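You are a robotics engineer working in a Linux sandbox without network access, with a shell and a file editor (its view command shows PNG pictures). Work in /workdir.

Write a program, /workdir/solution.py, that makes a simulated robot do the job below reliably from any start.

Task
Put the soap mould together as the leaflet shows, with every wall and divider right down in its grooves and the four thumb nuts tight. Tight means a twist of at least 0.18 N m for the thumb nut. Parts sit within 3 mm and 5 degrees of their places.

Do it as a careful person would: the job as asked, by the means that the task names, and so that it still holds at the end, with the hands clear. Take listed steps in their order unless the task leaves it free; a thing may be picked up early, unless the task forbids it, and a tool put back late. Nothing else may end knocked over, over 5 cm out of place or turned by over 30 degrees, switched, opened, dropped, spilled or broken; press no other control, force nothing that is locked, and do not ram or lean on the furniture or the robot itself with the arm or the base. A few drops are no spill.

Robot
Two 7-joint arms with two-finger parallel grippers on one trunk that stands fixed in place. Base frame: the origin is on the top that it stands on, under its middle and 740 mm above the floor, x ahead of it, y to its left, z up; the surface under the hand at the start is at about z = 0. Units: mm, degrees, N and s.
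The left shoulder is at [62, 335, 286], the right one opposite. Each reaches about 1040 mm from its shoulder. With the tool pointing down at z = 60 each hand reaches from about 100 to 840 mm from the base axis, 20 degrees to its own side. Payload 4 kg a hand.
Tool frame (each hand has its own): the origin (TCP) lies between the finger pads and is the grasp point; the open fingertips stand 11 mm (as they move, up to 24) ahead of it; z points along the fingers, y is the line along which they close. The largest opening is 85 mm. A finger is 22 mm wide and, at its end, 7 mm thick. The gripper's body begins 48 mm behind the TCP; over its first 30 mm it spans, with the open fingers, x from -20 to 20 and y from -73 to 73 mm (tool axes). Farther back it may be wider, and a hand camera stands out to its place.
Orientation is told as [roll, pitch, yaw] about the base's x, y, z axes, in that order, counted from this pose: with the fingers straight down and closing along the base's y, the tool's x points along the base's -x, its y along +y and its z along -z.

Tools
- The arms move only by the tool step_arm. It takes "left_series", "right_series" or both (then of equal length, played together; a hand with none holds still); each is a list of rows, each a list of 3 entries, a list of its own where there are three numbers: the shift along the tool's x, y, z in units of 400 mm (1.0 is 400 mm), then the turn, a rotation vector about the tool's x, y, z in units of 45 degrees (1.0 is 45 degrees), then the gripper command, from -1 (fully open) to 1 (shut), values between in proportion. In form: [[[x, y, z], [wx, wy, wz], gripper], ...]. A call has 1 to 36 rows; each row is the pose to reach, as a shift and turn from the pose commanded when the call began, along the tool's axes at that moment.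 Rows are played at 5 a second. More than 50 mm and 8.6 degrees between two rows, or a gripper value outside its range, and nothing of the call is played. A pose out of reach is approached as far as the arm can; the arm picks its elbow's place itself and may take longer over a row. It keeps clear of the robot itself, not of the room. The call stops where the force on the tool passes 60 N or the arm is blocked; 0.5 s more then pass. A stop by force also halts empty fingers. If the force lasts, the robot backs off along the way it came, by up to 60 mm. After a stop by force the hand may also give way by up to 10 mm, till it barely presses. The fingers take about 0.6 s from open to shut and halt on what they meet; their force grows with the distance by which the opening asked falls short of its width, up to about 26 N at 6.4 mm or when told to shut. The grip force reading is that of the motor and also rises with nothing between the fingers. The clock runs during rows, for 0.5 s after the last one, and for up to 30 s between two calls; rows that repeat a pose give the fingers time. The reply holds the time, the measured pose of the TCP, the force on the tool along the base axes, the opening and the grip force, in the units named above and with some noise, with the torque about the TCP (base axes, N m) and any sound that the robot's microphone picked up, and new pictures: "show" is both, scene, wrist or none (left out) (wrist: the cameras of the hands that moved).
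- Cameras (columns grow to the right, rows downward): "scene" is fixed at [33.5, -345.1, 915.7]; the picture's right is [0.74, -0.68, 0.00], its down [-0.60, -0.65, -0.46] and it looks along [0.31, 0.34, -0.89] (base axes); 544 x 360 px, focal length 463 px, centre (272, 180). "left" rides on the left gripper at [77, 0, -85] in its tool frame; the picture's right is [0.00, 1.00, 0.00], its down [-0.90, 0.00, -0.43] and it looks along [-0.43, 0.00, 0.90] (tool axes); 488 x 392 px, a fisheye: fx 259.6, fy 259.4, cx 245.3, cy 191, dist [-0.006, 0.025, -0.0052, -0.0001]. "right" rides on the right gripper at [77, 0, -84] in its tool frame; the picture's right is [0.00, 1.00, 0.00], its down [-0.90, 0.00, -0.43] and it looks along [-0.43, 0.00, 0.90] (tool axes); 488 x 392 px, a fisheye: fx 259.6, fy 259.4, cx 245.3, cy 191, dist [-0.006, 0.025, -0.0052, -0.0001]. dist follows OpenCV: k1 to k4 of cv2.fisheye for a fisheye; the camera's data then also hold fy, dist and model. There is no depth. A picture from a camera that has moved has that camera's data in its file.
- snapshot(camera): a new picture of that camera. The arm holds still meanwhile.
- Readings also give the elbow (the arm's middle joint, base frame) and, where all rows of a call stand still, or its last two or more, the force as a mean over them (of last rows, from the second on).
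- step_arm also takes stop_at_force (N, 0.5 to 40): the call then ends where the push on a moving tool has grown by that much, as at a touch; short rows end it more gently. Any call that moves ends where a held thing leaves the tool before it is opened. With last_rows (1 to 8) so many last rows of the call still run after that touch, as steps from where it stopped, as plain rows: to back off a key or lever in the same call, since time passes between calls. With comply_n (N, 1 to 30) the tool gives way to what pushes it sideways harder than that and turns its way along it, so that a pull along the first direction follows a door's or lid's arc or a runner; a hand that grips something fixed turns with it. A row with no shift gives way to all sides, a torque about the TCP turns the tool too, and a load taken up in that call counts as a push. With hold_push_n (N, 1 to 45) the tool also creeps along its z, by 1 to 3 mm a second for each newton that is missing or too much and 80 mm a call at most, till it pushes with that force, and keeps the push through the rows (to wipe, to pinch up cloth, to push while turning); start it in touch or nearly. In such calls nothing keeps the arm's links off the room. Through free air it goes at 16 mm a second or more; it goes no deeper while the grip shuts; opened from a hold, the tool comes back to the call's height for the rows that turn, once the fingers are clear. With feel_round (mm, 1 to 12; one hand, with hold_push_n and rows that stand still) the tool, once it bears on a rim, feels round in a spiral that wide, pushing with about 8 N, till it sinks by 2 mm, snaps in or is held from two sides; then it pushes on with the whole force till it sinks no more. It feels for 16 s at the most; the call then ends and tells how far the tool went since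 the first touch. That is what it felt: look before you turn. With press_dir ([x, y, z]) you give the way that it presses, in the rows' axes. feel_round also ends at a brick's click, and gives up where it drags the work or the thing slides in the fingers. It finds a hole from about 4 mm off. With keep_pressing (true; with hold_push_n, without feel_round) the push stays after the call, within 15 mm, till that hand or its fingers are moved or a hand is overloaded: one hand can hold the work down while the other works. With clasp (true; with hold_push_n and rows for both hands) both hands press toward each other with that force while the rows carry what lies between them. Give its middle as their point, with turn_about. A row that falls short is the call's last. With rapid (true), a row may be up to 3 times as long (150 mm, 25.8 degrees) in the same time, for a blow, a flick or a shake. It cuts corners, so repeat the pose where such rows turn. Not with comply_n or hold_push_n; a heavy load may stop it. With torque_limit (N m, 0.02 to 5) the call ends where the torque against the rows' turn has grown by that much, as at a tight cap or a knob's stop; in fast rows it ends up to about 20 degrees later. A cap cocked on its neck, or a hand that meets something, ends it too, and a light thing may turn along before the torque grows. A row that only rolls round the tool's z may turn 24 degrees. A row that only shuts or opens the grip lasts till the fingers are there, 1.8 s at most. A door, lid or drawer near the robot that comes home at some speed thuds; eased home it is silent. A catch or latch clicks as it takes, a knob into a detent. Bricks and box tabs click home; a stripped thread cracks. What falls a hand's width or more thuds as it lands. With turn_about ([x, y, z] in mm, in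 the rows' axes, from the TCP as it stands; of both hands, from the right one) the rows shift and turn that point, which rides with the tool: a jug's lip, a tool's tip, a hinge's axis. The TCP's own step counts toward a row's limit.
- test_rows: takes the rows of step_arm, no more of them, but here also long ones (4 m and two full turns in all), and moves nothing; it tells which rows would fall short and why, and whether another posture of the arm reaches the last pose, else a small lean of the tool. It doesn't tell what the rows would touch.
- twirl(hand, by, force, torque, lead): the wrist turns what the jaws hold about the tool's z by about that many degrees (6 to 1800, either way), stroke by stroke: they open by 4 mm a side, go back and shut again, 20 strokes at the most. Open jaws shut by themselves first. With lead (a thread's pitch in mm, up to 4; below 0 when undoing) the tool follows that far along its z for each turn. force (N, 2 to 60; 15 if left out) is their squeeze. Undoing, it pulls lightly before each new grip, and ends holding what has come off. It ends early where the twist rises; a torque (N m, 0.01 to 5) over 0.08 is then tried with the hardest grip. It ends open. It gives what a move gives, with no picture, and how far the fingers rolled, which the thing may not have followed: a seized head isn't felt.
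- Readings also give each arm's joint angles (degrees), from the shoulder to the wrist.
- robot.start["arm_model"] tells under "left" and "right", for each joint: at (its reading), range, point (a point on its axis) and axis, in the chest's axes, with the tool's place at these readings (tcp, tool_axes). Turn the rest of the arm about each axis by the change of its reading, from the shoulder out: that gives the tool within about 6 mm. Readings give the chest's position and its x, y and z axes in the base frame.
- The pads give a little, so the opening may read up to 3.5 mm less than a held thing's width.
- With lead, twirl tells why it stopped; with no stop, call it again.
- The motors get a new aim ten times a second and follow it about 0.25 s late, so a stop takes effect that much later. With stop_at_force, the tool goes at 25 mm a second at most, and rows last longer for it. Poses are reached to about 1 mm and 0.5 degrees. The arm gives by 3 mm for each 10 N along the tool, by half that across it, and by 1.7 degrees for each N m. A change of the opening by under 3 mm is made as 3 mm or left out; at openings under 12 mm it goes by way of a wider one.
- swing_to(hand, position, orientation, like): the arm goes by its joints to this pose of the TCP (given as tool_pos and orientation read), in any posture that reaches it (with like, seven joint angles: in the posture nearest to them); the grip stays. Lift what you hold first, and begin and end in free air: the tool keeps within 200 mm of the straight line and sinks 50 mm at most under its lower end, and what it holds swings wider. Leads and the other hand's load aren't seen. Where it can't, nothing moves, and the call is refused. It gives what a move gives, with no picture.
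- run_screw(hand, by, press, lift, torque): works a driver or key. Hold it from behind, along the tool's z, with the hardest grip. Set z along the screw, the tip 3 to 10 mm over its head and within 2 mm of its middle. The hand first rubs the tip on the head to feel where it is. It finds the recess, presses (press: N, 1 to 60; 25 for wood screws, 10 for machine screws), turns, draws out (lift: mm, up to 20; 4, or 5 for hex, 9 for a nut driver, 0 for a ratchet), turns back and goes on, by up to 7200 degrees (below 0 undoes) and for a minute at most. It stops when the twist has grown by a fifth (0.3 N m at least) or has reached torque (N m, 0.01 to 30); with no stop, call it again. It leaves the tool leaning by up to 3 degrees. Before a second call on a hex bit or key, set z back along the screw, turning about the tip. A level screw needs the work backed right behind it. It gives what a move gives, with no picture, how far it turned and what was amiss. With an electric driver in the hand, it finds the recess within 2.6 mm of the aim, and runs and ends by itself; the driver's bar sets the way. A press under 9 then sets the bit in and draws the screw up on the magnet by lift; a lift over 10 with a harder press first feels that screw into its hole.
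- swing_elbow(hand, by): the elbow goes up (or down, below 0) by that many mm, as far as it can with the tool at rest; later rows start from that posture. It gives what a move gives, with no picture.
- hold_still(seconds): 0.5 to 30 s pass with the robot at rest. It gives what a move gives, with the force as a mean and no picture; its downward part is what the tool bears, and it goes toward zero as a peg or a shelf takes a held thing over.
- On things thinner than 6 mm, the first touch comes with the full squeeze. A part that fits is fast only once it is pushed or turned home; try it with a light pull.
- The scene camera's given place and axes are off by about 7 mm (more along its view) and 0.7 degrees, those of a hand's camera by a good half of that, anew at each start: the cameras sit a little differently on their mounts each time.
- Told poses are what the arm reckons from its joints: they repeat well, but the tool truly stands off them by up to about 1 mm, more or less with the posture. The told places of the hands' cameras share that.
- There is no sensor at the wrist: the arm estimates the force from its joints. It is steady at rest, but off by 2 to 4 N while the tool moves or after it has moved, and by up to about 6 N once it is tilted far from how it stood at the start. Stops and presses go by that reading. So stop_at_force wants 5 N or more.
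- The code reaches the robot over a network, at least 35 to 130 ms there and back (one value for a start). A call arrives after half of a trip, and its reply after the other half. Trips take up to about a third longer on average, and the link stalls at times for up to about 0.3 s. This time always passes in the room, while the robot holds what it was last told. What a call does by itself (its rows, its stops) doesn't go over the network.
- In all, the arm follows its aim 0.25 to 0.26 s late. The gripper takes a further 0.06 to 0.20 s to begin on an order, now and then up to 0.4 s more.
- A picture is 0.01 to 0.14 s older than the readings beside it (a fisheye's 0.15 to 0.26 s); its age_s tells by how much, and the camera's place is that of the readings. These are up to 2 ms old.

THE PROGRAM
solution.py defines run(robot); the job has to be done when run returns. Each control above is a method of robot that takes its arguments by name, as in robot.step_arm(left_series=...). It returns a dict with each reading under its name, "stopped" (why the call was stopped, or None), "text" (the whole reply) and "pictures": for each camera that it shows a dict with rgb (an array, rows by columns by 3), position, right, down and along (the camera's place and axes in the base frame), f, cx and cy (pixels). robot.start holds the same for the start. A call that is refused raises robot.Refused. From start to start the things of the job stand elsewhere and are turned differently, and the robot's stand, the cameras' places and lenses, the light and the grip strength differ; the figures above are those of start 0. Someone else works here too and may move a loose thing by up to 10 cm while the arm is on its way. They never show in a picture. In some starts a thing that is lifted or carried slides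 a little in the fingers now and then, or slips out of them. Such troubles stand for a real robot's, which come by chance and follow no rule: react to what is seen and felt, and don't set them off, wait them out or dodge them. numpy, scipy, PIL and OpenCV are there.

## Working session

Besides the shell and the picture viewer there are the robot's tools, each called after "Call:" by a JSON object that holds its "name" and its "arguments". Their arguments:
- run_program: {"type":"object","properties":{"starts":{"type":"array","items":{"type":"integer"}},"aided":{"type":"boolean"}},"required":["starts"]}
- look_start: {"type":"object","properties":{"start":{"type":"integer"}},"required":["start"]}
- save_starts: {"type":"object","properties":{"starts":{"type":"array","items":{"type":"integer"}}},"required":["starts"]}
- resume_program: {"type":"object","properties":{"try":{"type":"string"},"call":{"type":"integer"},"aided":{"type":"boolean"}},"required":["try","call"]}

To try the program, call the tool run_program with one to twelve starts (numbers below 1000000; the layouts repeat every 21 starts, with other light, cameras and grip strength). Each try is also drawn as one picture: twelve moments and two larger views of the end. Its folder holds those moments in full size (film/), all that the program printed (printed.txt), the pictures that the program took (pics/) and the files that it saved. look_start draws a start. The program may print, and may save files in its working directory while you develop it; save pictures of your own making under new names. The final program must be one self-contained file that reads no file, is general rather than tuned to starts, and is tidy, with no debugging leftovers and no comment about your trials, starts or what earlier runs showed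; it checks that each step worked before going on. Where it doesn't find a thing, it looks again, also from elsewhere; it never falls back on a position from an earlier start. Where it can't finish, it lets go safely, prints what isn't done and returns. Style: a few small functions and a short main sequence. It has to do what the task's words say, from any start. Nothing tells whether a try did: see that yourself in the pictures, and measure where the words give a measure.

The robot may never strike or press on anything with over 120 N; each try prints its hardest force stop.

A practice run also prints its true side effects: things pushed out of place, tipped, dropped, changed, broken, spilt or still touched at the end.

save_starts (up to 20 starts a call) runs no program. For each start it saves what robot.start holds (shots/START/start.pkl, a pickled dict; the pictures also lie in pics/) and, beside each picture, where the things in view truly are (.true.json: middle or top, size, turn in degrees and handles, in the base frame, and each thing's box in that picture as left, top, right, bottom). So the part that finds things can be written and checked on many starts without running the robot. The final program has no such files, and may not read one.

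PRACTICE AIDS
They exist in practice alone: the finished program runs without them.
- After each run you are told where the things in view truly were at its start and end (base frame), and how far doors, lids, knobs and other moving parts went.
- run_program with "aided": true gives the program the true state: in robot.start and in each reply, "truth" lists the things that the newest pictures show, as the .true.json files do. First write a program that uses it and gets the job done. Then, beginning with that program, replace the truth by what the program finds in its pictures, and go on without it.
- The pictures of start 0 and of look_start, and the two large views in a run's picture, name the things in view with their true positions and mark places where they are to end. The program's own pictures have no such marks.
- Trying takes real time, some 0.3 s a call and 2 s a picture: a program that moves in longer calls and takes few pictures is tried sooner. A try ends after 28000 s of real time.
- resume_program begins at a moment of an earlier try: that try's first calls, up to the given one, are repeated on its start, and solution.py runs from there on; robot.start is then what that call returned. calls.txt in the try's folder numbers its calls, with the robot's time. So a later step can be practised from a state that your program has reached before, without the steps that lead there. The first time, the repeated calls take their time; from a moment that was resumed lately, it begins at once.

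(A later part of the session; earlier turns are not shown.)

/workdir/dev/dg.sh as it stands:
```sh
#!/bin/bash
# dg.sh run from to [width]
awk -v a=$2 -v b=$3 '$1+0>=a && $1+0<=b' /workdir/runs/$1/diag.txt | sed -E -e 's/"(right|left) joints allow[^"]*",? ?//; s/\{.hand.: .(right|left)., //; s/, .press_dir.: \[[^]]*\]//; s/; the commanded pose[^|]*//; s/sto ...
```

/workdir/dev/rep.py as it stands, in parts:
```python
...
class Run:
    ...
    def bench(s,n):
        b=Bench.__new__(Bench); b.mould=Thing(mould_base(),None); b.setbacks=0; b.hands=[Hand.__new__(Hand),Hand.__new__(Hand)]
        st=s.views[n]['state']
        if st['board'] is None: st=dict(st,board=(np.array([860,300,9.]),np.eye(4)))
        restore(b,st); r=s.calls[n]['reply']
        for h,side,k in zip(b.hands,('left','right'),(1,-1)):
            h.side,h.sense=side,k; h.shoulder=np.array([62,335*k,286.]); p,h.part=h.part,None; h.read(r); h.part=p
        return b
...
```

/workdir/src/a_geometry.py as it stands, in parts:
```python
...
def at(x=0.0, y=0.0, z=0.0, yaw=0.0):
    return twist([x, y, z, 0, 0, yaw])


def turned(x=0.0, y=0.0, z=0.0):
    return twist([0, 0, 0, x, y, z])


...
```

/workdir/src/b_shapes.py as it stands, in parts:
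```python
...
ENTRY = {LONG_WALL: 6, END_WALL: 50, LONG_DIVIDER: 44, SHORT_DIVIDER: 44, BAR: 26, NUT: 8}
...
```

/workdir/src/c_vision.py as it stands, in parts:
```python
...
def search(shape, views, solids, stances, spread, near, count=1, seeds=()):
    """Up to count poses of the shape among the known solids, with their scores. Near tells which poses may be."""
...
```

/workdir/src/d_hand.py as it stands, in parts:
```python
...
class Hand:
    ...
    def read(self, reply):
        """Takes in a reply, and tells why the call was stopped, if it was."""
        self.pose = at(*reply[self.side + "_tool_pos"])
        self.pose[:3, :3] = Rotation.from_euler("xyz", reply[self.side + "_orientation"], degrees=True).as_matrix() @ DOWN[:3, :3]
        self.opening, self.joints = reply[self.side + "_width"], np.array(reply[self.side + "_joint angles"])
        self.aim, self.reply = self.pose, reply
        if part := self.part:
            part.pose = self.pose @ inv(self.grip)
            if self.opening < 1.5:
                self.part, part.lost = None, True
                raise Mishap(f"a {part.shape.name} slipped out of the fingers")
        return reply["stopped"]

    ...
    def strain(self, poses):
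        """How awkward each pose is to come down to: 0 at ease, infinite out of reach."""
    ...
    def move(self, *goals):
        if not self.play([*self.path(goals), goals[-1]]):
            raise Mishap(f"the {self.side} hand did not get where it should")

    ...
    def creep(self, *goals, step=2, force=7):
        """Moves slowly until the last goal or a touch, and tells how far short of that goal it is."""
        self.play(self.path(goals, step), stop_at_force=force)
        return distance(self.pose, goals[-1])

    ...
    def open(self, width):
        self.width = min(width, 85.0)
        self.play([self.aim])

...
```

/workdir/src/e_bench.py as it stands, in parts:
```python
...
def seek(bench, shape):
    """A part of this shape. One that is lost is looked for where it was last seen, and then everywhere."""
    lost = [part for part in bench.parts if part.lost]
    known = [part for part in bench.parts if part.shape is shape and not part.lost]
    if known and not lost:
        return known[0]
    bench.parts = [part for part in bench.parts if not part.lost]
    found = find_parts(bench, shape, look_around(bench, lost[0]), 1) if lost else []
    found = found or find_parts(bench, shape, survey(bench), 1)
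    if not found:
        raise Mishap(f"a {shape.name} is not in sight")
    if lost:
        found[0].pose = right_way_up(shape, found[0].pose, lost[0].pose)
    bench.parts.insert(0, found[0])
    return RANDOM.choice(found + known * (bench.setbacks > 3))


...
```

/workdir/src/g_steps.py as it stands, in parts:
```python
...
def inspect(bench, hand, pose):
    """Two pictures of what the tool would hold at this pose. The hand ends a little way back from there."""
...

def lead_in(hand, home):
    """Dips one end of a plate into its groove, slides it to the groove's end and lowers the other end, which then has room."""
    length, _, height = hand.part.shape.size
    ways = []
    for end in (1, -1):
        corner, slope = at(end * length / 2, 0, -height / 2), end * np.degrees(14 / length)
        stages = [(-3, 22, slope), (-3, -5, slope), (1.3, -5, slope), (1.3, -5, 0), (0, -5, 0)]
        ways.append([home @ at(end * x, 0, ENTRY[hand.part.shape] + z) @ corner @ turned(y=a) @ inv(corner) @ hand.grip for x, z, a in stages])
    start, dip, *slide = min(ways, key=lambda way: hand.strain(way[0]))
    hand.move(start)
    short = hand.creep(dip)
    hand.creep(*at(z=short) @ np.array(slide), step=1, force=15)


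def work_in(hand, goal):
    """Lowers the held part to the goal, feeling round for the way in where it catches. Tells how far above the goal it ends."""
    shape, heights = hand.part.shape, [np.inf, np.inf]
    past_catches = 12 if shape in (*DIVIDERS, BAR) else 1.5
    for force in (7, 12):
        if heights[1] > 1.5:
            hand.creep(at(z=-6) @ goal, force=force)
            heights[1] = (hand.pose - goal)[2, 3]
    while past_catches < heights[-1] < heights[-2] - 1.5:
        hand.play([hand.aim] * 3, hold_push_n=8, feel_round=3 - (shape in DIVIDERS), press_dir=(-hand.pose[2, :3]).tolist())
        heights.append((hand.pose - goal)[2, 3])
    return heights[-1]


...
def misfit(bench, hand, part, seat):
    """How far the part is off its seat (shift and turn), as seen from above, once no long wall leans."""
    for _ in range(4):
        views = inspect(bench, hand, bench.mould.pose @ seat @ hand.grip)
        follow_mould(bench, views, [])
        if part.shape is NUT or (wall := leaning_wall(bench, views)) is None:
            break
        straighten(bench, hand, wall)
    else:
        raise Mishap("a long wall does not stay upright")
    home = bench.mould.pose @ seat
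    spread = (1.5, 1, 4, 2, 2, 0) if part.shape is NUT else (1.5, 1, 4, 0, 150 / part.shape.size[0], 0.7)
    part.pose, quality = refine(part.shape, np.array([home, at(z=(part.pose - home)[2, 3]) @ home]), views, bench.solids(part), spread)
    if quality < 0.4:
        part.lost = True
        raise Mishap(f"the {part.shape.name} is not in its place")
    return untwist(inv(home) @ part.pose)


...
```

```bash
cd /workdir && dev/dg.sh 016_start0 335 415 200;  dev/dg.sh 016_start0 526 556 200; cat dev/short.py; cat /tmp/v1.py
```

```text
 335 657.3 mould [333, 335] q 0.77 moved [-0.2 0. 0. ] T[-0.1 -0.1 0. ] dyaw 0 tilt 0
 335 657.3 -> refine short divider [333, 335] q 0.88 moved [-0.6 0.8 1.2 0. 0.2 0.3] T[-0.7 -0.3 -1.2] dyaw -0 tilt 0
 335 657.3 -> misfit [-0.6 0.8 1.2 0. 0.2 0.3]
 335 657.3 install clamp bar 2 setbacks 0
 335 657.3 pick clamp bar [ 361.3 -312.6 25. -179.2 0. ] 
 336 657.3 -> choose_pick right grip [ 0. 0. 18.2 0. 0. 0. ] roll 18 tilt 0
 340 665.0 -> refine clamp bar [338, 340] q 0.88 moved [-0.1 0.4 0. 0. -0. -0. ] T[-0.4 -0. -0. ] dyaw 0 tilt 0
 340 665.0 -> relocate [ 361.4 -313. 25. -179.2 0. ] T[-0.4 -0. -0. ] dyaw 0 tilt 0
 341 665.0 -> choose_pick right grip [ 0. 0. 18.2 0. 0. 0. ] roll 18 tilt 0
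 344 671.7 -> grasp width 24.1 off [ 0.4 0. 0.1 0. -0. 0. ]
 346 674.6 right {} pos [361.3, -313.4, 175.5] F [0.3, 0.0, -1.2] w 0.0 | r3 the held thing left the tool
 346 674.6 MISHAP in pick a clamp bar slipped out of the fingers
 346 674.6 install clamp bar 2 setbacks 1
 346 674.6 look_around clamp bar [ 360.9 -313.4 157.4 -179.2 0.1]
 354 684.9 -> search clamp bar [348, 350] [ 452.2 -9.8 25. -178.9 0. ] -0.18 cpu 2.1
 354 684.9 -> search clamp bar [348, 350] [ 526.9 -199.5 59.9 89.7 14.3] 0.47 cpu 1.8
 354 684.9 pick clamp bar [ 526.9 -199.5 59.9 89.7 14.3] fallen
 355 684.9 -> choose_pick right grip [ 0. 0. 18.2 0. 0. 0. ] roll -52 tilt 14
 359 695.5 -> refine clamp bar [357, 359] q 0.21 moved [-9.7 5.2 -5.1 0. -0.7 0.8] T[-170.3 -77.7 -18.3] dyaw -85 tilt 180
 359 695.5 -> search clamp bar [357, 359] [ 531.7 -161. 50.2 -89.7 10.2] -0.40 [ 375. -251. 58.2 9.7 10. ] -0.45 cpu 1.6
 359 695.5 MISHAP in relocate the clamp bar is not where it was
 360 698.6 install clamp bar 2 setbacks 2
 360 698.6 look_around clamp bar [ 526.9 -199.5 59.9 -90.3 14.3]
 368 712.2 -> search clamp bar [362, 364] [534.7 100.7 25. -89.5 0. ] -1.10 cpu 2.2
 368 712.2 -> search clamp bar [362, 364] [521.4 272.1 20.4 -90.5 96.4] 0.06 cpu 1.9
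 368 712.2 survey
 390 755.2 -> search clamp bar [371, 373] [525.8 114.5 25. -89.3 0. ] -0.11 cpu 5.2
 390 755.2 -> search clamp bar [371, 373] [ 364.2 -267. 37. -175.2 0.7] 0.72 cpu 4.8
 390 755.2 pick clamp bar [ 364.2 -267. 37. -175.2 0.7] fallen
 391 755.2 -> choose_pick right grip [ 0. 0. 18.2 0. 0. 0. ] roll 22 tilt 1
 395 770.3 -> refine clamp bar [393, 395] q 0.92 moved [ 0.6 0.7 -0.4 1.6 -0.3 -0.1] T[-0.7 -0.2 0.4] dyaw 0 tilt 180
 395 770.3 -> relocate [ 363.7 -267.8 36.6 -175.3 0.9] T[-0.7 -0.2 0.4] dyaw 0 tilt 180
 396 770.3 -> choose_pick right grip [ 0. 0. 21.5 0. 0. 0. ] roll 23 tilt 1
 399 777.1 -> grasp width 24.1 off [-0.6 0. 0.4 0. 0.1 0. ]
 402 779.5 put right [ 0. -104. 50. 180. 0.] roll 61
 404 782.9 mould [404] q 0.96 moved [ 0.3 0.3 -0.1] T[-0.3 -0.4 0. ] dyaw 0 tilt 0
 404 782.9 -> refine clamp bar [404] q 0.86 moved [-0. 0.1 0.9 0. -0. 0.2] T[-0.3 -0.3 -0.1] dyaw -0 tilt 180
 406 785.1 mould [406] q 0.90 moved [-0.3 -0.1 0. ] T[-0. -0.2 0. ] dyaw 0 tilt 0
 406 785.1 -> refine clamp bar [406] q 0.89 moved [ 0. 0. 1. 0. -0. 0.] T[-0.6 0.4 -0. ] dyaw 0 tilt 180
 408 792.4 right {'stop_at_force': 7} pos [406.1, 36.5, 97.7] F [0.9, -0.3, 0.7] w 24.1 | r26 TOUCH
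 408 792.4 -> work_in -0.5
 408 792.4 let go at [ 0.1 -103.8 49.5 -180. 0.1] F [0.9, -0.3, 0.7] w 24.1
 410 794.2 misfit
 414 798.4 mould [412, 414] q 0.79 moved [-0. 0.2 -0. ] T[ 0. -0.4 0. ] dyaw 0 tilt 0
 414 798.4 -> refine clamp bar [412, 414] q 0.85 moved [ 0.3 -0.1 0.7 0. 0.3 0. ] T[ 0.7 -0.6 -0.7] dyaw 0 tilt 180
 414 798.4 -> misfit [ 0.3 -0.1 0.7 0. 0.3 0. ]
 414 798.4 install clamp bar 1 setbacks 0
 414 798.4 pick clamp bar [ 360.3 -258.6 25. 0.8 0. ] 
 415 798.4 -> choose_pick right grip [ 0. 0. 18.2 0. 0. 0. ] roll 28 tilt 0
 526 1239.1 mould [524, 526] q 0.78 moved [-0. 0.5 0.1] T[ 0.1 -0.6 -0. ] dyaw 0 tilt 0
 526 1239.1 -> refine thumb nut [524, 526] q 0.94 moved [-0.3 0.1 -4.6 -0.1 0.3 0.1] T[ 0. -0.3 -0.4] dyaw 0 tilt 0
 526 1239.1 -> misfit [-0.3 0.1 -4.6 -0.1 0.3 0.1]
 526 1239.1 start_nut 2
 526 1239.1 install thumb nut 2 setbacks 0
 526 1239.1 pick thumb nut [251.2 48.9 17.3 171.4 14.3] fallen
 527 1239.1 -> choose_pick right grip [ 0. 0. 20.7 0. 0. 0. ] roll -89 tilt 14
 531 1246.5 -> refine thumb nut [529, 531] q 0.95 moved [ 1.8 -1.5 0.2 -10.6 -20.1 6.6] T[-1.2 0.2 0. ] dyaw 0 tilt 0
 531 1246.5 -> relocate [251.4 47.5 17. -17.1 0. ] T[-0.4 -0.5 -0. ] dyaw 0 tilt 0
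 532 1246.5 -> choose_pick right grip [ 0. 0. 17.7 0. 0. 0. ] roll -85 tilt 0
 536 1253.0 -> refine thumb nut [534, 536] q 0.99 moved [-0. -0.2 -0.5 -0.3 -0.6 9.7] T[-0.4 -0.3 0.5] dyaw 0 tilt 0
 536 1253.0 -> relocate [251.1 47.5 17. -7.3 0. ] T[-0.1 -0.5 0. ] dyaw 0 tilt 0
 537 1253.0 -> choose_pick right grip [ 0. 0. 17.7 0. 0. 0. ] roll -80 tilt 0
 542 1262.3 MISHAP in grasp the fingers did not get round the thumb nut
 543 1263.5 start_nut 2
 543 1263.5 install thumb nut 2 setbacks 1
 543 1263.5 pick thumb nut [251.1 47.5 17. -22.3 0. ] fallen
 544 1263.5 -> choose_pick right grip [ 0. 0. 17.7 0. 0. 0. ] roll -80 tilt 0
 548 1268.7 -> refine thumb nut [546, 548] q 0.03 moved [ 0.8 -5. -20.8 -8.2 -27.3 -8.9] T[17. 86.5 20.8] dyaw 0 tilt 0
 548 1268.7 -> search thumb nut [546, 548] [ 267.1 129.6 16.8 -144.9 0.5] 0.84 [264.8 127.6 26.7 68. 30. ] -0.58
 548 1268.7 -> refine thumb nut [546, 548] q 0.98 moved [ 0.3 -0.1 0.9 0.2 0.8 11.6] T[ 0.2 -0.5 -0.6] dyaw 0 tilt 0
 548 1268.7 -> relocate [ 266.9 129.7 17. -133.2 0. ] T[ 0.1 -0.7 -0. ] dyaw 0 tilt 0 cpu 2.4
 549 1268.7 -> choose_pick right grip [ 0. 0. 17.7 0. 0. 0. ] roll -86 tilt 0
 553 1276.9 -> refine thumb nut [551, 553] q 0.97 moved [ 0.2 -0.3 0.3 0.2 -0.9 24.9] T[-0.1 -0.3 -0.3] dyaw 0 tilt 0
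 553 1276.9 -> relocate [267.1 129.3 17. 11.4 0. ] T[-0.1 -0.3 -0. ] dyaw 0 tilt 0
 554 1276.9 -> choose_pick right grip [ 0. 0. 17.7 0. 0. 0. ] roll -81 tilt 0

_install2 = install
def install(b, shape, slots):
    if shape is END_WALL: raise Unfinished
    return _install2(b, shape, slots)
import sys
sys.path.insert(0,'/workdir/dev')
from rep import *
R=Run(sys.argv[1]); ns=[n for n in R.views if int(sys.argv[2])<=n<=int(sys.argv[3])]
print(ns)
ims=[]
for n in ns:
    v=R.view(n); im=v.rgb[...,::-1].copy(); cv2.putText(im,str(n),(5,18),0,0.6,(0,0,255),2); ims.append(im)
while len(ims)%2: ims.append(ims[0]*0)
cv2.imwrite('/workdir/v/t.png',np.vstack([np.hstack(ims[i:i+2]) for i in range(0,len(ims),2)]))
```

```bash
cd /workdir && cat > /tmp/relerr.py <<'EOF'
import re,glob,numpy as np
out={}
for f in sorted(glob.glob('/workdir/runs/01[3-6]_start*/diag.txt')):
    L=open(f).read().split('\n'); cur=None
    for l in L:
        if ' put ' in l and 'MISHAP' not in l: cur=[]; hand=l.split('put ')[1][0]
        if cur is None: continue
        m=re.search(r'TRUE d=\[([^\]]*)\]',l)
        if m and ' mould [' in l: M=np.array(m[1].split(),float)
        if m and '-> refine' in l and 'base' not in l:
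            name=re.search(r'refine (\w+ \w+)',l)[1]; cur.append((np.array(m[1].split(),float)-M)[:2])
            if len(cur)==2: out.setdefault(name,[]).append(np.mean(cur,0) if 0 else cur[1]); cur=None
for k,v in out.items():
    v=np.array(v); ax=0 if k in('short divider','end wall','clamp bar') else 1
    print(k,len(v),'along',np.sort(v[:,ax]).round(1),'\n   across',np.sort(v[:,1-ax]).round(1))
EOF
python3 /tmp/relerr.py
```

```text
long wall 30 along [-1.8 -1.2 -1.1 -1.  -0.7 -0.7 -0.5 -0.4 -0.4 -0.3 -0.3 -0.2 -0.1 -0.1
 -0.1  0.   0.1  0.3  0.3  0.3  0.4  0.4  0.4  0.5  0.5  0.7  0.7  0.9
  1.   1.6] 
   across [-1.2 -0.3 -0.2 -0.2 -0.1 -0.1 -0.1  0.   0.   0.1  0.1  0.1  0.3  0.3
  0.3  0.4  0.4  0.5  0.5  0.5  0.6  0.6  0.7  0.7  0.7  0.7  0.7  0.9
  1.3  1.3]
end wall 30 along [-2.3 -1.2 -1.1 -0.9 -0.6 -0.5 -0.5 -0.5 -0.5 -0.5 -0.3 -0.3 -0.2 -0.1
 -0.1 -0.1 -0.1 -0.1  0.   0.1  0.2  0.4  0.4  0.5  0.6  0.6  0.9  0.9
  1.1  1.3] 
   across [-1.1 -0.8 -0.3 -0.3 -0.3 -0.3 -0.3 -0.1 -0.1  0.1  0.1  0.1  0.2  0.3
  0.4  0.4  0.4  0.5  0.5  0.5  0.6  0.7  0.7  0.7  0.8  0.8  0.9  0.9
  1.3  1.3]
long divider 16 along [-0.7 -0.5 -0.5 -0.5 -0.3 -0.2 -0.1 -0.1  0.1  0.2  0.6  0.7  0.7  0.9
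  1.3  1.7] 
   across [-0.3 -0.3 -0.2 -0.2  0.   0.2  0.4  0.4  0.4  0.4  0.4  0.5  0.5  0.6
  0.7  1.2]
short divider 60 along [-4.8 -4.7 -3.4 -2.9 -2.8 -2.4 -2.3 -2.3 -1.9 -1.3 -1.2 -1.2 -1.1 -1.1
 -1.  -0.8 -0.7 -0.6 -0.6 -0.5 -0.5 -0.4 -0.4 -0.4 -0.3 -0.3 -0.3 -0.3
 -0.2 -0.2 -0.2 -0.2 -0.2 -0.1 -0.1 -0.1  0.   0.1  0.1  0.2  0.2  0.2
  0.3  0.4  0.5  0.5  0.6  0.7  0.7  0.8  1.2  1.2  1.3  1.5  1.5  1.8
  1.9  2.   2.1  3.2] 
   across [-1.4 -0.9 -0.8 -0.7 -0.7 -0.7 -0.7 -0.6 -0.5 -0.5 -0.4 -0.3 -0.3 -0.3
 -0.3 -0.2 -0.2 -0.1 -0.1 -0.1 -0.1 -0.1  0.   0.   0.   0.1  0.1  0.1
  0.1  0.1  0.2  0.2  0.2  0.3  0.3  0.3  0.3  0.3  0.4  0.4  0.4  0.5
  0.5  0.5  0.5  0.5  0.5  0.6  0.6  0.6  0.6  0.8  0.8  0.8  1.1  1.1
  1.2  1.3  1.3  1.3]
clamp bar 24 along [-3.1 -3.1 -3.  -2.5 -1.  -0.6 -0.5 -0.3 -0.2  0.   0.   0.1  0.2  0.2
  0.4  0.5  0.7  0.8  1.2  1.3  2.1  2.2  3.4  3.8] 
   across [-0.9 -0.9 -0.5 -0.4 -0.4 -0.3 -0.1 -0.1 -0.1  0.   0.   0.1  0.1  0.1
  0.1  0.2  0.4  0.5  0.5  0.6  0.8  0.9  1.1  1.4]
thumb nut 29 along [-1.  -0.9 -0.8 -0.8 -0.6 -0.6 -0.4 -0.4 -0.2 -0.2 -0.2 -0.1  0.   0.
  0.2  0.5  0.6  0.6  0.6  0.7  0.7  0.8  1.2  1.3  1.4  1.4  1.7  1.8
  3.4] 
   across [-2.6 -2.2 -1.5 -1.  -0.9 -0.8 -0.8 -0.7 -0.7 -0.7 -0.5 -0.5 -0.4 -0.4
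 -0.3 -0.3 -0.2 -0.1  0.   0.   0.1  0.2  0.3  0.6  0.7  0.7  0.9  1.1
  2.1]
```

```bash
cd /workdir && cp -r src src_016 && python3 - <<'EOF'
import re
p='src/g_steps.py'; s=open(p).read()
old=s[s.index('def lead_in'):s.index('def work_in')]
new='''def lead_in(hand, home):
    """Dips one end of a plate into its groove, wiggles it to the groove's end and lowers the other end, which then has room."""
    length, _, height = hand.part.shape.size
    stages = [(-1.8, 0, 22, 1), (-1.8, 0, -5, 1), (-0.5, 1, -5, 1), (0.5, -1, -5, 1), (1.3, 0, -5, 1), (1.3, 0, -5, 0), (0, 0, -5, 0)]
    ways = []
    for end in (1, -1):
        corner, slope = at(end * length / 2, 0, -height / 2), end * np.degrees(14 / length)
        poses = [at(end * x, y, ENTRY[hand.part.shape] + z) @ corner @ turned(y=share * slope) @ inv(corner) for x, y, z, share in stages]
        ways.append(home @ poses @ hand.grip)
    start, dip, *slide = min(ways, key=lambda way: hand.strain(way[0]))
    hand.move(start)
    short = hand.creep(dip)
    hand.creep(*at(z=short) @ slide, step=1, force=15)


'''
s=s.replace(old,new)
s=s.replace('''    for _ in range(4):
        views = inspect(bench, hand, bench.mould.pose @ seat @ hand.grip)''','''    for _ in range(3):
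        views = inspect(bench, hand, bench.mould.pose @ seat @ hand.grip)''')
open(p,'w').write(s)
p='src/d_hand.py'; s=open(p).read()
s=s.replace('f"a {part.shape.name} slipped out','f"the {part.shape.name} slipped out')
open(p,'w').write(s)
p='src/e_bench.py'; s=open(p).read()
s=s.replace('f"a {shape.name} is not in sight"','f"no {shape.name} is in sight"')
open(p,'w').write(s)
EOF
cat dev/build.py; cat dev/fake.py | head -60; timeout 500 python3 dev/fake.py 0 2>&1 | tail -5
```

```text
import glob,sys
parts=[open(f).read().strip('\n') for f in sorted(glob.glob('/workdir/src/[a-z]_*.py'))]
parts+=[open('/workdir/dev/'+f).read() for f in sys.argv[1:]]
open('/workdir/solution.py','w').write('\n\n\n'.join(parts)+'\n')
"""Planner-only dry run: kinematics without physics, truth instead of vision."""
import sys,pickle,time,glob,json,collections
for f in sorted(glob.glob('/workdir/src/[a-z]_*.py')): exec(compile(open(f).read(),f,'exec'))
np.set_printoptions(suppress=True,linewidth=200,precision=1)
KIND={s.name:s for s in (LONG_WALL,END_WALL,LONG_DIVIDER,SHORT_DIVIDER,BAR,NUT)}
def truth_pose(t):
    yaw=t.get('yaw',0)+(90 if t['name'] in('clamp bar','mould base') else 0)
    if t['name']=='mould base': return at(*t['centre'][:2],RIM_Z,(yaw+90)%180-90)
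    if t['name']=='thumb nut' and t['tilt']>30: return at(*t['centre'])@turned(y=-t['tilt'])
    return at(*t['centre'],yaw)
def show(T): return np.r_[T[:3,3],heading(T),tilt(T)].round(0)
class Fake:
    class Refused(Exception): pass
    def __init__(s,n):
        s.start=pickle.load(open(f'/workdir/shots/{n}/start.pkl','rb')); s.r=dict(s.start); s.t=0; s.want={}
        s.truth=json.load(open(f'/workdir/shots/{n}/pics/000_scene.true.json'))['things']
    def pose(s,side):
        T=at(*s.r[side+'_tool_pos']); T[:3,:3]=Rotation.from_euler('xyz',s.r[side+'_orientation'],degrees=True).as_matrix()@DOWN[:3,:3]; return T
    def step_arm(s,**k):
        for side in('left','right'):
            rows=k.get(side+'_series')
            if not rows: continue
            T0=s.pose(side); last=T0
            assert len(rows)<=36
            for a,b,g in rows:
                T=T0@twist(np.r_[np.array(a)*400,np.array(b)*45]); d=untwist(inv(last)@T); last=T
                assert norm(d[:3])<50 and norm(d[3:])<8.6,(d,)
                assert -1<=g<=1
            s.r[side+'_tool_pos']=T[:3,3].tolist(); s.r[side+'_orientation']=Rotation.from_matrix(T[:3,:3]@DOWN[:3,:3]).as_euler('xyz',degrees=True).tolist()
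            w=(1-g)*42.5; s.r[side+'_width']=max(w,s.want.get(side,0)); s.t+=len(rows)*.2+.7
        s.r['stopped']=None; return dict(s.r)
    def swing_to(s,**k): return dict(s.r)
    def test_rows(s,**k): return {'text':'every row is in reach'}
    def twirl(s,**k): s.t+=30; return dict(s.r,stopped='torque asked for',**{'fingers rolled':600})
def take_stock(bench):
    r=bench.hands[0].robot
    m=[t for t in r.truth if t['name']=='mould base'][0]; bench.mould.pose=truth_pose(m)
    ps=[t for t in r.truth if t['name'] in KIND and t['name']!='thumb nut']
    yaw=bench.mould.pose.copy(); yaw[:3,3]=0
    c=apply(inv(bench.mould.pose),[t['centre'] for t in ps]); mid=(c.min(0)+c.max(0))/2
    half=np.array([150,430,4.5]); P=bench.mould.pose@at(-20,mid[1],0); P[2,3]=4.5
    bench.board=Thing(Shape('board',2*half,BLUE,[(-half,half)]),P)
    bench.parts=[Thing(KIND[t['name']],truth_pose(t),t['name']=='thumb nut') for t in r.truth if t['name'] in KIND]
    bench.stands = [Thing(stand(p.shape), p.pose) for p in bench.parts if p.shape in (LONG_DIVIDER, SHORT_DIVIDER, BAR) and not p.fallen]
    for h in bench.hands: h.bound=P[0,3]+180
    print('parts',len(bench.parts))
Hand.look=lambda s:s.play([s.aim])
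relocate=lambda *a:None
follow_mould=lambda *a:None
measure_grip=lambda *a:None
leaning_wall=lambda *a:None
def refine(shape,T,*a): return (at(z=-5*(shape is NUT))@T[0] if T.ndim==3 else T),1.0
_grasp=grasp
def grasp(hand,part,grip,width):
    hand.robot.want[hand.side]=width; print('  grasp',hand.side,part.shape.name,show(part.pose),'grip',untwist(grip@DOWN),'roll %.0f'%hand.roll(part.pose@grip),'tilt %.0f'%tilt(part.pose@grip@DOWN),'t %.0f'%hand.robot.t); _grasp(hand,part,grip,width)
_let=Hand.let_go
def let(s): print('    let go',s.side,show(s.part.pose),'roll %.0f'%s.roll(s.pose),'tilt %.0f'%tilt(s.pose@DOWN)); s.robot.want[s.side]=0; _let(s)
Hand.let_go=let
CPU=collections.Counter()
def timed(name):
    let go right [ 501.   37.   91. -119.    0.] roll -6 tilt 0
  grasp left thumb nut [251.  47.  17. 121.   0.] grip [ 0.   0.  17.7  0.   0.   0. ] roll -3 tilt 0 t 595
    let go left [497. 245.  91. 166.   0.] roll -3 tilt 0
The mould is together and its nuts are tight.
t 1006.2999999999973 {'choose_pick': 7.8, 'choose_pick#': 32, 'choose_seat': 0.1, 'choose_seat#': 16, 'choose_spot': 2.0, 'choose_spot#': 2, 'tighten': 0.1, 'tighten#': 4}
```

```bash
cd /workdir && python3 dev/build.py log.py && python3 -c "import ast;ast.parse(open('solution.py').read())"
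```

```text
(no output)
```

Call:
{"name": "run_program", "arguments": {"starts": [2,4,6,18,20,34], "aided": true}}

```text
start 2: the program ran to its end; ended at 1790 s after 675 calls; force stops 0; side effects: none; picture: runs/017_start2/film.png
truly, at the start (base frame, mm): mould base middle [410.0, 140.0, 53.0], turned -90.0 degrees; long wall middle [383.0, 357.0, 34.0], turned -177.0 degrees; end wall middle [302.0, -150.0, 34.0], turned 180.0 degrees; clamp bar middle [360.0, -258.0, 25.0], turned -90.0 degrees; long wall middle [380.0, 316.0, 34.0], turned 0.0 degrees; end wall middle [458.0, -150.0, 34.0], turned 0.0 degrees; clamp bar middle [360.0, -312.0, 25.0], turned -90.0 degrees; long divider middle [380.0, 425.0, 30.0], turned 0.0 degrees; short divider middle [306.0, -205.0, 30.0], turned 0.0 degrees; short divider middle [454.0, -205.0, 30.0], turned 0.0 degrees; short divider middle [350.0, 480.0, 30.0], turned 0.0 degrees; thumb nut middle [255.0, 245.0, 17.0], turned -90.0 degrees; thumb nut middle [255.0, 180.0, 17.0], turned -90.0 degrees; thumb nut middle [255.0, 115.0, 17.0], turned -90.0 degrees; thumb nut middle [255.0, 50.0, 17.0], turned -90.0 degrees; mould leaflet middle [651.0, 76.0, 133.0], turned -90.0 degrees
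truly, at the end (base frame, mm): mould base middle [410.0, 141.0, 53.0], turned -90.0 degrees; long wall middle [481.0, 141.0, 46.0], turned 90.0 degrees; end wall middle [411.0, 246.0, 46.0], turned 180.0 degrees; clamp bar middle [412.0, 246.0, 77.0], turned -90.0 degrees; long wall middle [339.0, 142.0, 46.0], turned -90.0 degrees; end wall middle [409.0, 37.0, 46.0], turned 0.0 degrees; clamp bar middle [410.0, 38.0, 77.0], turned -90.0 degrees; long divider middle [410.0, 142.0, 48.0], turned -91.0 degrees; short divider middle [409.0, 92.0, 48.0], turned 0.0 degrees; short divider middle [410.0, 142.0, 48.0], turned 0.0 degrees; short divider middle [410.0, 192.0, 48.0], turned -1.0 degrees; thumb nut middle [317.0, 246.0, 91.0], turned -113.0 degrees; thumb nut middle [503.0, 37.0, 91.0], turned -119.0 degrees; thumb nut middle [505.0, 245.0, 91.0], turned 168.0 degrees; thumb nut middle [315.0, 38.0, 91.0], turned 165.0 degrees; blue t-shirt middle [161.0, 672.0, 37.0], its own corners (two of the hem, then the upper outer ends) [[143.0, 630.0, 8.0], [148.0, 696.0, 7.0], [143.0, 763.0, 7.0], [204.0, 617.0, 7.0]], the middle of its top edge [171.0, 711.0, 42.0], 20% lying open
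Setback: the long wall is not right down
Setback: the fingers did not get round the thumb nut
The mould is together and its nuts are tight.

start 4: the program ran to its end; ended at 1652 s after 572 calls; force stops 0; side effects: none; picture: runs/017_start4/film.png
truly, at the start (base frame, mm): mould base middle [310.0, 140.0, 53.0], turned -90.0 degrees; long wall middle [264.0, 379.0, 34.0], turned 6.0 degrees; end wall middle [202.0, -150.0, 34.0], turned 180.0 degrees; clamp bar middle [260.0, -258.0, 25.0], turned -90.0 degrees; long wall middle [280.0, 316.0, 34.0], turned 0.0 degrees; end wall middle [358.0, -150.0, 34.0], turned 0.0 degrees; clamp bar middle [260.0, -312.0, 25.0], turned -90.0 degrees; long divider middle [280.0, 425.0, 30.0], turned 0.0 degrees; short divider middle [206.0, -205.0, 30.0], turned 0.0 degrees; short divider middle [354.0, -205.0, 30.0], turned 0.0 degrees; short divider middle [250.0, 480.0, 30.0], turned 0.0 degrees; thumb nut middle [155.0, 245.0, 17.0], turned -90.0 degrees; thumb nut middle [122.0, 184.0, 12.0], turned 131.0 degrees; thumb nut middle [170.0, 118.0, 17.0], turned -102.0 degrees; thumb nut middle [131.0, 58.0, 17.0], turned 27.0 degrees; mould leaflet middle [545.0, 95.0, 133.0], turned -90.0 degrees
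truly, at the end (base frame, mm): mould base middle [310.0, 140.0, 53.0], turned -90.0 degrees; long wall middle [382.0, 140.0, 46.0], turned 90.0 degrees; end wall middle [311.0, 244.0, 46.0], turned -180.0 degrees; clamp bar middle [311.0, 244.0, 77.0], turned -90.0 degrees; long wall middle [239.0, 139.0, 46.0], turned -90.0 degrees; end wall middle [311.0, 36.0, 46.0], turned 0.0 degrees; clamp bar middle [311.0, 37.0, 77.0], turned -90.0 degrees; long divider middle [311.0, 140.0, 48.0], turned -90.0 degrees; short divider middle [310.0, 140.0, 48.0], turned -180.0 degrees; short divider middle [311.0, 90.0, 48.0], turned 0.0 degrees; short divider middle [311.0, 190.0, 48.0], turned 0.0 degrees; thumb nut middle [216.0, 36.0, 91.0], turned -114.0 degrees; thumb nut middle [404.0, 244.0, 91.0], turned -65.0 degrees; thumb nut middle [216.0, 244.0, 91.0], turned -94.0 degrees; thumb nut middle [404.0, 36.0, 91.0], turned -145.0 degrees; mould leaflet middle [545.0, 95.0, 133.0], turned -90.0 degrees
The mould is together and its nuts are tight.

start 6: the program ran to its end; ended at 1743 s after 595 calls; force stops 0; side effects: none; picture: runs/017_start6/film.png
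truly, at the start (base frame, mm): mould base middle [401.0, 146.0, 53.0], turned 92.0 degrees; long wall middle [380.0, 370.0, 34.0], turned 0.0 degrees; end wall middle [302.0, -150.0, 34.0], turned 180.0 degrees; clamp bar middle [360.0, -258.0, 25.0], turned -90.0 degrees; long wall middle [380.0, 316.0, 34.0], turned 0.0 degrees; end wall middle [458.0, -150.0, 34.0], turned 0.0 degrees; clamp bar middle [360.0, -312.0, 25.0], turned -90.0 degrees; long divider middle [380.0, 425.0, 30.0], turned 0.0 degrees; short divider middle [306.0, -205.0, 30.0], turned 0.0 degrees; short divider middle [454.0, -205.0, 30.0], turned 0.0 degrees; short divider middle [350.0, 480.0, 30.0], turned 0.0 degrees; thumb nut middle [235.0, 238.0, 17.0], turned 12.0 degrees; thumb nut middle [255.0, 180.0, 17.0], turned -90.0 degrees; thumb nut middle [233.0, 131.0, 17.0], turned 163.0 degrees; thumb nut middle [255.0, 50.0, 17.0], turned -90.0 degrees; mould leaflet middle [645.0, 95.0, 133.0], turned -90.0 degrees
truly, at the end (base frame, mm): mould base middle [401.0, 146.0, 53.0], turned 92.0 degrees; long wall middle [471.0, 149.0, 46.0], turned 92.0 degrees; end wall middle [397.0, 251.0, 46.0], turned -178.0 degrees; clamp bar middle [397.0, 251.0, 77.0], turned -88.0 degrees; long wall middle [329.0, 144.0, 46.0], turned -88.0 degrees; end wall middle [404.0, 42.0, 46.0], turned 2.0 degrees; clamp bar middle [405.0, 43.0, 77.0], turned -88.0 degrees; long divider middle [400.0, 146.0, 48.0], turned -88.0 degrees; short divider middle [400.0, 146.0, 48.0], turned 2.0 degrees; short divider middle [402.0, 97.0, 48.0], turned 2.0 degrees; short divider middle [398.0, 196.0, 48.0], turned 2.0 degrees; thumb nut middle [303.0, 247.0, 91.0], turned 15.0 degrees; thumb nut middle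 [498.0, 45.0, 91.0], turned -127.0 degrees; thumb nut middle [310.0, 39.0, 91.0], turned 68.0 degrees; thumb nut middle [491.0, 253.0, 91.0], turned 160.0 degrees; blue t-shirt middle [161.0, 672.0, 37.0], its own corners (two of the hem, then the upper outer ends) [[143.0, 630.0, 8.0], [148.0, 696.0, 7.0], [143.0, 763.0, 7.0], [204.0, 617.0, 7.0]], the middle of its top edge [171.0, 711.0, 42.0], 20% lying open
Setback: the end wall is not in its place
The mould is together and its nuts are tight.

start 18: the program ran to its end; ended at 2353 s after 788 calls; force stops 0; side effects: none; picture: runs/017_start18/film.png
truly, at the start (base frame, mm): mould base middle [310.0, 140.0, 53.0], turned -90.0 degrees; long wall middle [280.0, 370.0, 34.0], turned 0.0 degrees; end wall middle [202.0, -150.0, 34.0], turned 180.0 degrees; clamp bar middle [260.0, -258.0, 25.0], turned -90.0 degrees; long wall middle [280.0, 316.0, 34.0], turned 0.0 degrees; end wall middle [358.0, -150.0, 34.0], turned 0.0 degrees; clamp bar middle [260.0, -312.0, 25.0], turned -90.0 degrees; long divider middle [280.0, 425.0, 30.0], turned 0.0 degrees; short divider middle [206.0, -205.0, 30.0], turned 0.0 degrees; short divider middle [354.0, -205.0, 30.0], turned 0.0 degrees; short divider middle [250.0, 480.0, 30.0], turned 0.0 degrees; thumb nut middle [121.0, 232.0, 12.0], turned 50.0 degrees; thumb nut middle [155.0, 180.0, 17.0], turned -90.0 degrees; thumb nut middle [121.0, 120.0, 10.0], turned 23.0 degrees; thumb nut middle [155.0, 50.0, 17.0], turned -90.0 degrees; mould leaflet middle [545.0, 95.0, 133.0], turned -90.0 degrees
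truly, at the end (base frame, mm): mould base middle [309.0, 141.0, 53.0], turned -91.0 degrees; long wall middle [237.0, 142.0, 46.0], turned -91.0 degrees; end wall middle [310.0, 245.0, 46.0], turned 179.0 degrees; clamp bar middle [311.0, 245.0, 77.0], turned -91.0 degrees; long wall middle [380.0, 140.0, 46.0], turned 89.0 degrees; end wall middle [308.0, 37.0, 46.0], turned -1.0 degrees; clamp bar middle [308.0, 38.0, 77.0], turned -91.0 degrees; long divider middle [309.0, 141.0, 48.0], turned -91.0 degrees; short divider middle [308.0, 91.0, 48.0], turned 179.0 degrees; short divider middle [309.0, 141.0, 48.0], turned -1.0 degrees; short divider middle [310.0, 191.0, 48.0], turned -1.0 degrees; thumb nut middle [216.0, 246.0, 91.0], turned 8.0 degrees; thumb nut middle [401.0, 36.0, 91.0], turned 170.0 degrees; thumb nut middle [213.0, 38.0, 91.0], turned 38.0 degrees; thumb nut middle [404.0, 244.0, 91.0], turned 179.0 degrees; mould leaflet middle [545.0, 95.0, 133.0], turned -90.0 degrees
Setback: the long wall is not right down
Setback: no hand can get at the short divider
Setback: no hand can get at the short divider
Setback: no hand can get at the short divider
Setback: no hand can get at the short divider
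Setback: no hand can get at the short divider
Setback: no hand can get at the short divider
Setback: no hand can get at the short divider
Setback: no hand can get at the short divider
Setback: the thumb nut is not tight
The mould is together and its nuts are tight.

start 20: the program ran to its end; ended at 1820 s after 612 calls; force stops 0; side effects: none; picture: runs/017_start20/film.png
truly, at the start (base frame, mm): mould base middle [310.0, 140.0, 53.0], turned -90.0 degrees; long wall middle [280.0, 370.0, 34.0], turned 0.0 degrees; end wall middle [202.0, -150.0, 34.0], turned 180.0 degrees; clamp bar middle [260.0, -258.0, 25.0], turned -90.0 degrees; long wall middle [280.0, 316.0, 34.0], turned 0.0 degrees; end wall middle [358.0, -150.0, 34.0], turned 0.0 degrees; clamp bar middle [260.0, -312.0, 25.0], turned -90.0 degrees; long divider middle [280.0, 425.0, 30.0], turned 0.0 degrees; short divider middle [206.0, -205.0, 30.0], turned 0.0 degrees; short divider middle [354.0, -205.0, 30.0], turned 0.0 degrees; short divider middle [250.0, 480.0, 30.0], turned 0.0 degrees; thumb nut middle [155.0, 245.0, 17.0], turned -90.0 degrees; thumb nut middle [134.0, 170.0, 17.0], turned 33.0 degrees; thumb nut middle [121.0, 105.0, 11.0], turned -159.0 degrees; thumb nut middle [155.0, 50.0, 17.0], turned -90.0 degrees; mould leaflet middle [545.0, 95.0, 133.0], turned -90.0 degrees
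truly, at the end (base frame, mm): mould base middle [313.0, 139.0, 53.0], turned -91.0 degrees; long wall middle [384.0, 138.0, 46.0], turned 89.0 degrees; end wall middle [314.0, 243.0, 46.0], turned 179.0 degrees; clamp bar middle [310.0, 35.0, 77.0], turned -91.0 degrees; long wall middle [241.0, 141.0, 46.0], turned -91.0 degrees; end wall middle [311.0, 35.0, 46.0], turned -1.0 degrees; clamp bar middle [315.0, 244.0, 77.0], turned -91.0 degrees; long divider middle [312.0, 139.0, 48.0], turned -91.0 degrees; short divider middle [312.0, 139.0, 48.0], turned 179.0 degrees; short divider middle [312.0, 89.0, 48.0], turned -1.0 degrees; short divider middle [313.0, 190.0, 48.0], turned -1.0 degrees; thumb nut middle [217.0, 37.0, 91.0], turned 156.0 degrees; thumb nut middle [405.0, 33.0, 91.0], turned -10.0 degrees; thumb nut middle [220.0, 245.0, 91.0], turned 173.0 degrees; thumb nut middle [408.0, 241.0, 91.0], turned 170.0 degrees; mould leaflet middle [545.0, 95.0, 133.0], turned -90.0 degrees
The mould is together and its nuts are tight.

start 34: the program ran to its end; ended at 1611 s after 558 calls; force stops 0; side effects: none; picture: runs/017_start34/film.png
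truly, at the start (base frame, mm): mould base middle [410.0, 140.0, 53.0], turned -90.0 degrees; long wall middle [380.0, 370.0, 34.0], turned 0.0 degrees; end wall middle [302.0, -150.0, 34.0], turned -180.0 degrees; clamp bar middle [360.0, -258.0, 25.0], turned -90.0 degrees; long wall middle [380.0, 316.0, 34.0], turned 0.0 degrees; end wall middle [458.0, -150.0, 34.0], turned 0.0 degrees; clamp bar middle [360.0, -312.0, 25.0], turned -90.0 degrees; long divider middle [380.0, 425.0, 30.0], turned 0.0 degrees; short divider middle [306.0, -205.0, 30.0], turned 0.0 degrees; short divider middle [454.0, -205.0, 30.0], turned 0.0 degrees; short divider middle [350.0, 480.0, 30.0], turned 0.0 degrees; thumb nut middle [238.0, 230.0, 17.0], turned -107.0 degrees; thumb nut middle [255.0, 180.0, 17.0], turned -90.0 degrees; thumb nut middle [255.0, 115.0, 17.0], turned -90.0 degrees; thumb nut middle [255.0, 50.0, 17.0], turned -90.0 degrees; mould board middle [380.0, 95.0, 11.0], turned -90.0 degrees
truly, at the end (base frame, mm): mould base middle [411.0, 141.0, 53.0], turned -90.0 degrees; long wall middle [482.0, 141.0, 46.0], turned 90.0 degrees; end wall middle [411.0, 245.0, 46.0], turned 180.0 degrees; clamp bar middle [410.0, 38.0, 77.0], turned -90.0 degrees; long wall middle [339.0, 141.0, 46.0], turned -90.0 degrees; end wall middle [411.0, 37.0, 46.0], turned 0.0 degrees; clamp bar middle [411.0, 246.0, 77.0], turned -90.0 degrees; long divider middle [411.0, 141.0, 48.0], turned -90.0 degrees; short divider middle [411.0, 141.0, 48.0], turned 0.0 degrees; short divider middle [410.0, 91.0, 48.0], turned 0.0 degrees; short divider middle [411.0, 191.0, 48.0], turned 0.0 degrees; thumb nut middle [317.0, 246.0, 91.0], turned 10.0 degrees; thumb nut middle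 [504.0, 37.0, 91.0], turned 108.0 degrees; thumb nut middle [505.0, 245.0, 91.0], turned 178.0 degrees; thumb nut middle [316.0, 38.0, 91.0], turned -97.0 degrees; blue t-shirt middle [160.0, 672.0, 37.0], its own corners (two of the hem, then the upper outer ends) [[142.0, 630.0, 8.0], [147.0, 696.0, 7.0], [143.0, 763.0, 7.0], [204.0, 617.0, 7.0]], the middle of its top edge [171.0, 711.0, 42.0], 20% lying open
The mould is together and its nuts are tight.
```

```bash
cd /workdir; python3 dev/puts.py 017; grep -n "MISHAP" runs/017_start*/diag.txt | cut -c1-150
```

```text
18 LWl t2 w-2 z4 t38 t34 t38 t34 PF z5 t38 t34 t38 t34 PF z4 ! | LWl t4 t4 F(1,1,-4) w0 z0 | LWl t0 w0 z1 | EWl t0 w0 z1 | EWl t0 w0 z2 | LDl t0 w0 z0 | SDl t-8 w0 z1[2,0] | SDl t-1 w0 z4 t23 t23 PT z1 | SDl t0 w0 z1 | CBl t0 w0 z0 | CBl t0 w0 z0 | TNl t3 w2 z2 z1 z-4 | TNr t-1 w0 z0 z0 z-5 | TNr t6 t5 F(2,-1,-8) w0 z2 z0 z-4 | TNl t0 w2 z1 z1 z-3
2 LWl t3 t1 w1 z4 t37 t33 t37 PF z4 t37 t33 t37 t33 PF z4 ! | LWl t4 t3 F(-1,0,-4) w-3 z1 | LWl t0 w0 z0 | EWr t6 t0 w0 z0[-2,0] | EWl t0 w0 z2 PT z1 | LDl t0 w0 z2 | SDl t0 w0 z3 t22 PT z2 | SDr t0 w0 z2 | SDr t0 w0 z0 | CBr t0 w0 z0 | CBr t0 w0 z0 | TNl t2 w2 z2 z1 z-4 | TNl t-1 w0 z1 z1 z-4 | TNr t-1 w0 z1 z1 z-4 | TNl t-1 w0 z1 z1 z-4
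20 LWl t0 w0 z1 | LWl t0 w0 z1 | EWl t6 t6 F(-1,-1,-6) w0 z1 | EWl t1 w0 z2 t32 t32 PT z2 | LDl t0 w0 z1 | SDl t0 w0 z2 t24 t23 PT z2[2,-1] | SDr t0 w0 z1 | SDl t0 w0 z4 t22 PT z0 | CBl t0 w0 z1 t12 t12 PT z1 | CBl t1 w0 z1 | TNr t-1 w1 z1 z1 z-5 | TNr t7 t-1 w0 z1 z0 z-5 | TNr t10 t10 F(-2,0,-6) F(7,-2,-3) w0 z2 z1 z-4 | TNl t-1 w1 z1 z1 z-4
34 LWl t0 w0 z1 | LWl t0 w0 z1 | EWl t6 t0 w0 z2 PT z1 | EWl t0 w0 z1 | LDl t0 w0 z1 | SDl t0 w0 z1 | SDr t0 w0 z1[2,0] | SDr t0 w0 z0 | CBr t0 w0 z1 | CBr t-1 w0 z0 | TNr t-1 w0 z1 z2 z-4 | TNr t-1 w0 z2 z2 z-4 | TNr t-1 w0 z2 z0 z-4 | TNl t-1 w0 z0 z0 z-4
4 LWl t0 w0 z0 | LWl t-1 w0 z0 | EWl t5 t0 w0 z0 | EWl t0 w0 z0 | LDl t0 w0 z0 | SDl t0 w0 z2 | SDr t0 w0 z0 | SDl t0 w0 z1[2,0] | CBl t0 w0 z0 | CBl t0 w0 z-1 | TNr t-1 w0 z0 z0 z-5 | TNr t-1 w0 z0 z-1 z-5 | TNr t-1 w0 z-1 z0 z-5 | TNr t0 w0 z-1 z1 z-5
6 LWl t0 w0 z1 | LWl t-1 w0 z0 | EWl t6 t0 w0 z1 | EWl t0 w0 z1[-3,0] ! | EWl t0 w0 z1 | LDl t0 w0 z1 | SDl t0 w0 z2 t22 PT z1 | SDr t0 w0 z1 | SDr t0 w0 z0 | CBr t0 w0 z0 | CBr t0 w0 z-1 | TNr t-1 w1 z1 z2 z-5 | TNr t-2 w0 z2 z2 z-4 | TNr t-2 w0 z2 z2 z-4 | TNl t-1 w0 z1 z1 z-4
runs/017_start18/diag.txt:55: 103  218.2    MISHAP in install the long wall is not right down
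runs/017_start18/diag.txt:155: 236  436.2      MISHAP in choose_pick no hand can get at the short divider
runs/017_start18/diag.txt:160: 245  448.3      MISHAP in choose_pick no hand can get at the short divider
runs/017_start18/diag.txt:165: 253  459.2      MISHAP in choose_pick no hand can get at the short divider
runs/017_start18/diag.txt:170: 261  470.0      MISHAP in choose_pick no hand can get at the short divider
runs/017_start18/diag.txt:175: 269  480.6      MISHAP in choose_pick no hand can get at the short divider
runs/017_start18/diag.txt:180: 277  491.4      MISHAP in choose_pick no hand can get at the short divider
runs/017_start18/diag.txt:185: 285  502.3      MISHAP in choose_pick no hand can get at the short divider
runs/017_start18/diag.txt:190: 293  513.1      MISHAP in choose_pick no hand can get at the short divider
runs/017_start18/diag.txt:475: 732 2049.0    MISHAP in tighten the thumb nut is not tight
runs/017_start2/diag.txt:54: 102  203.6    MISHAP in install the long wall is not right down
runs/017_start2/diag.txt:270: 401  669.9        MISHAP in grasp the fingers did not get round the thumb nut
runs/017_start6/diag.txt:92: 146  279.6    MISHAP in install the end wall is not in its place
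```

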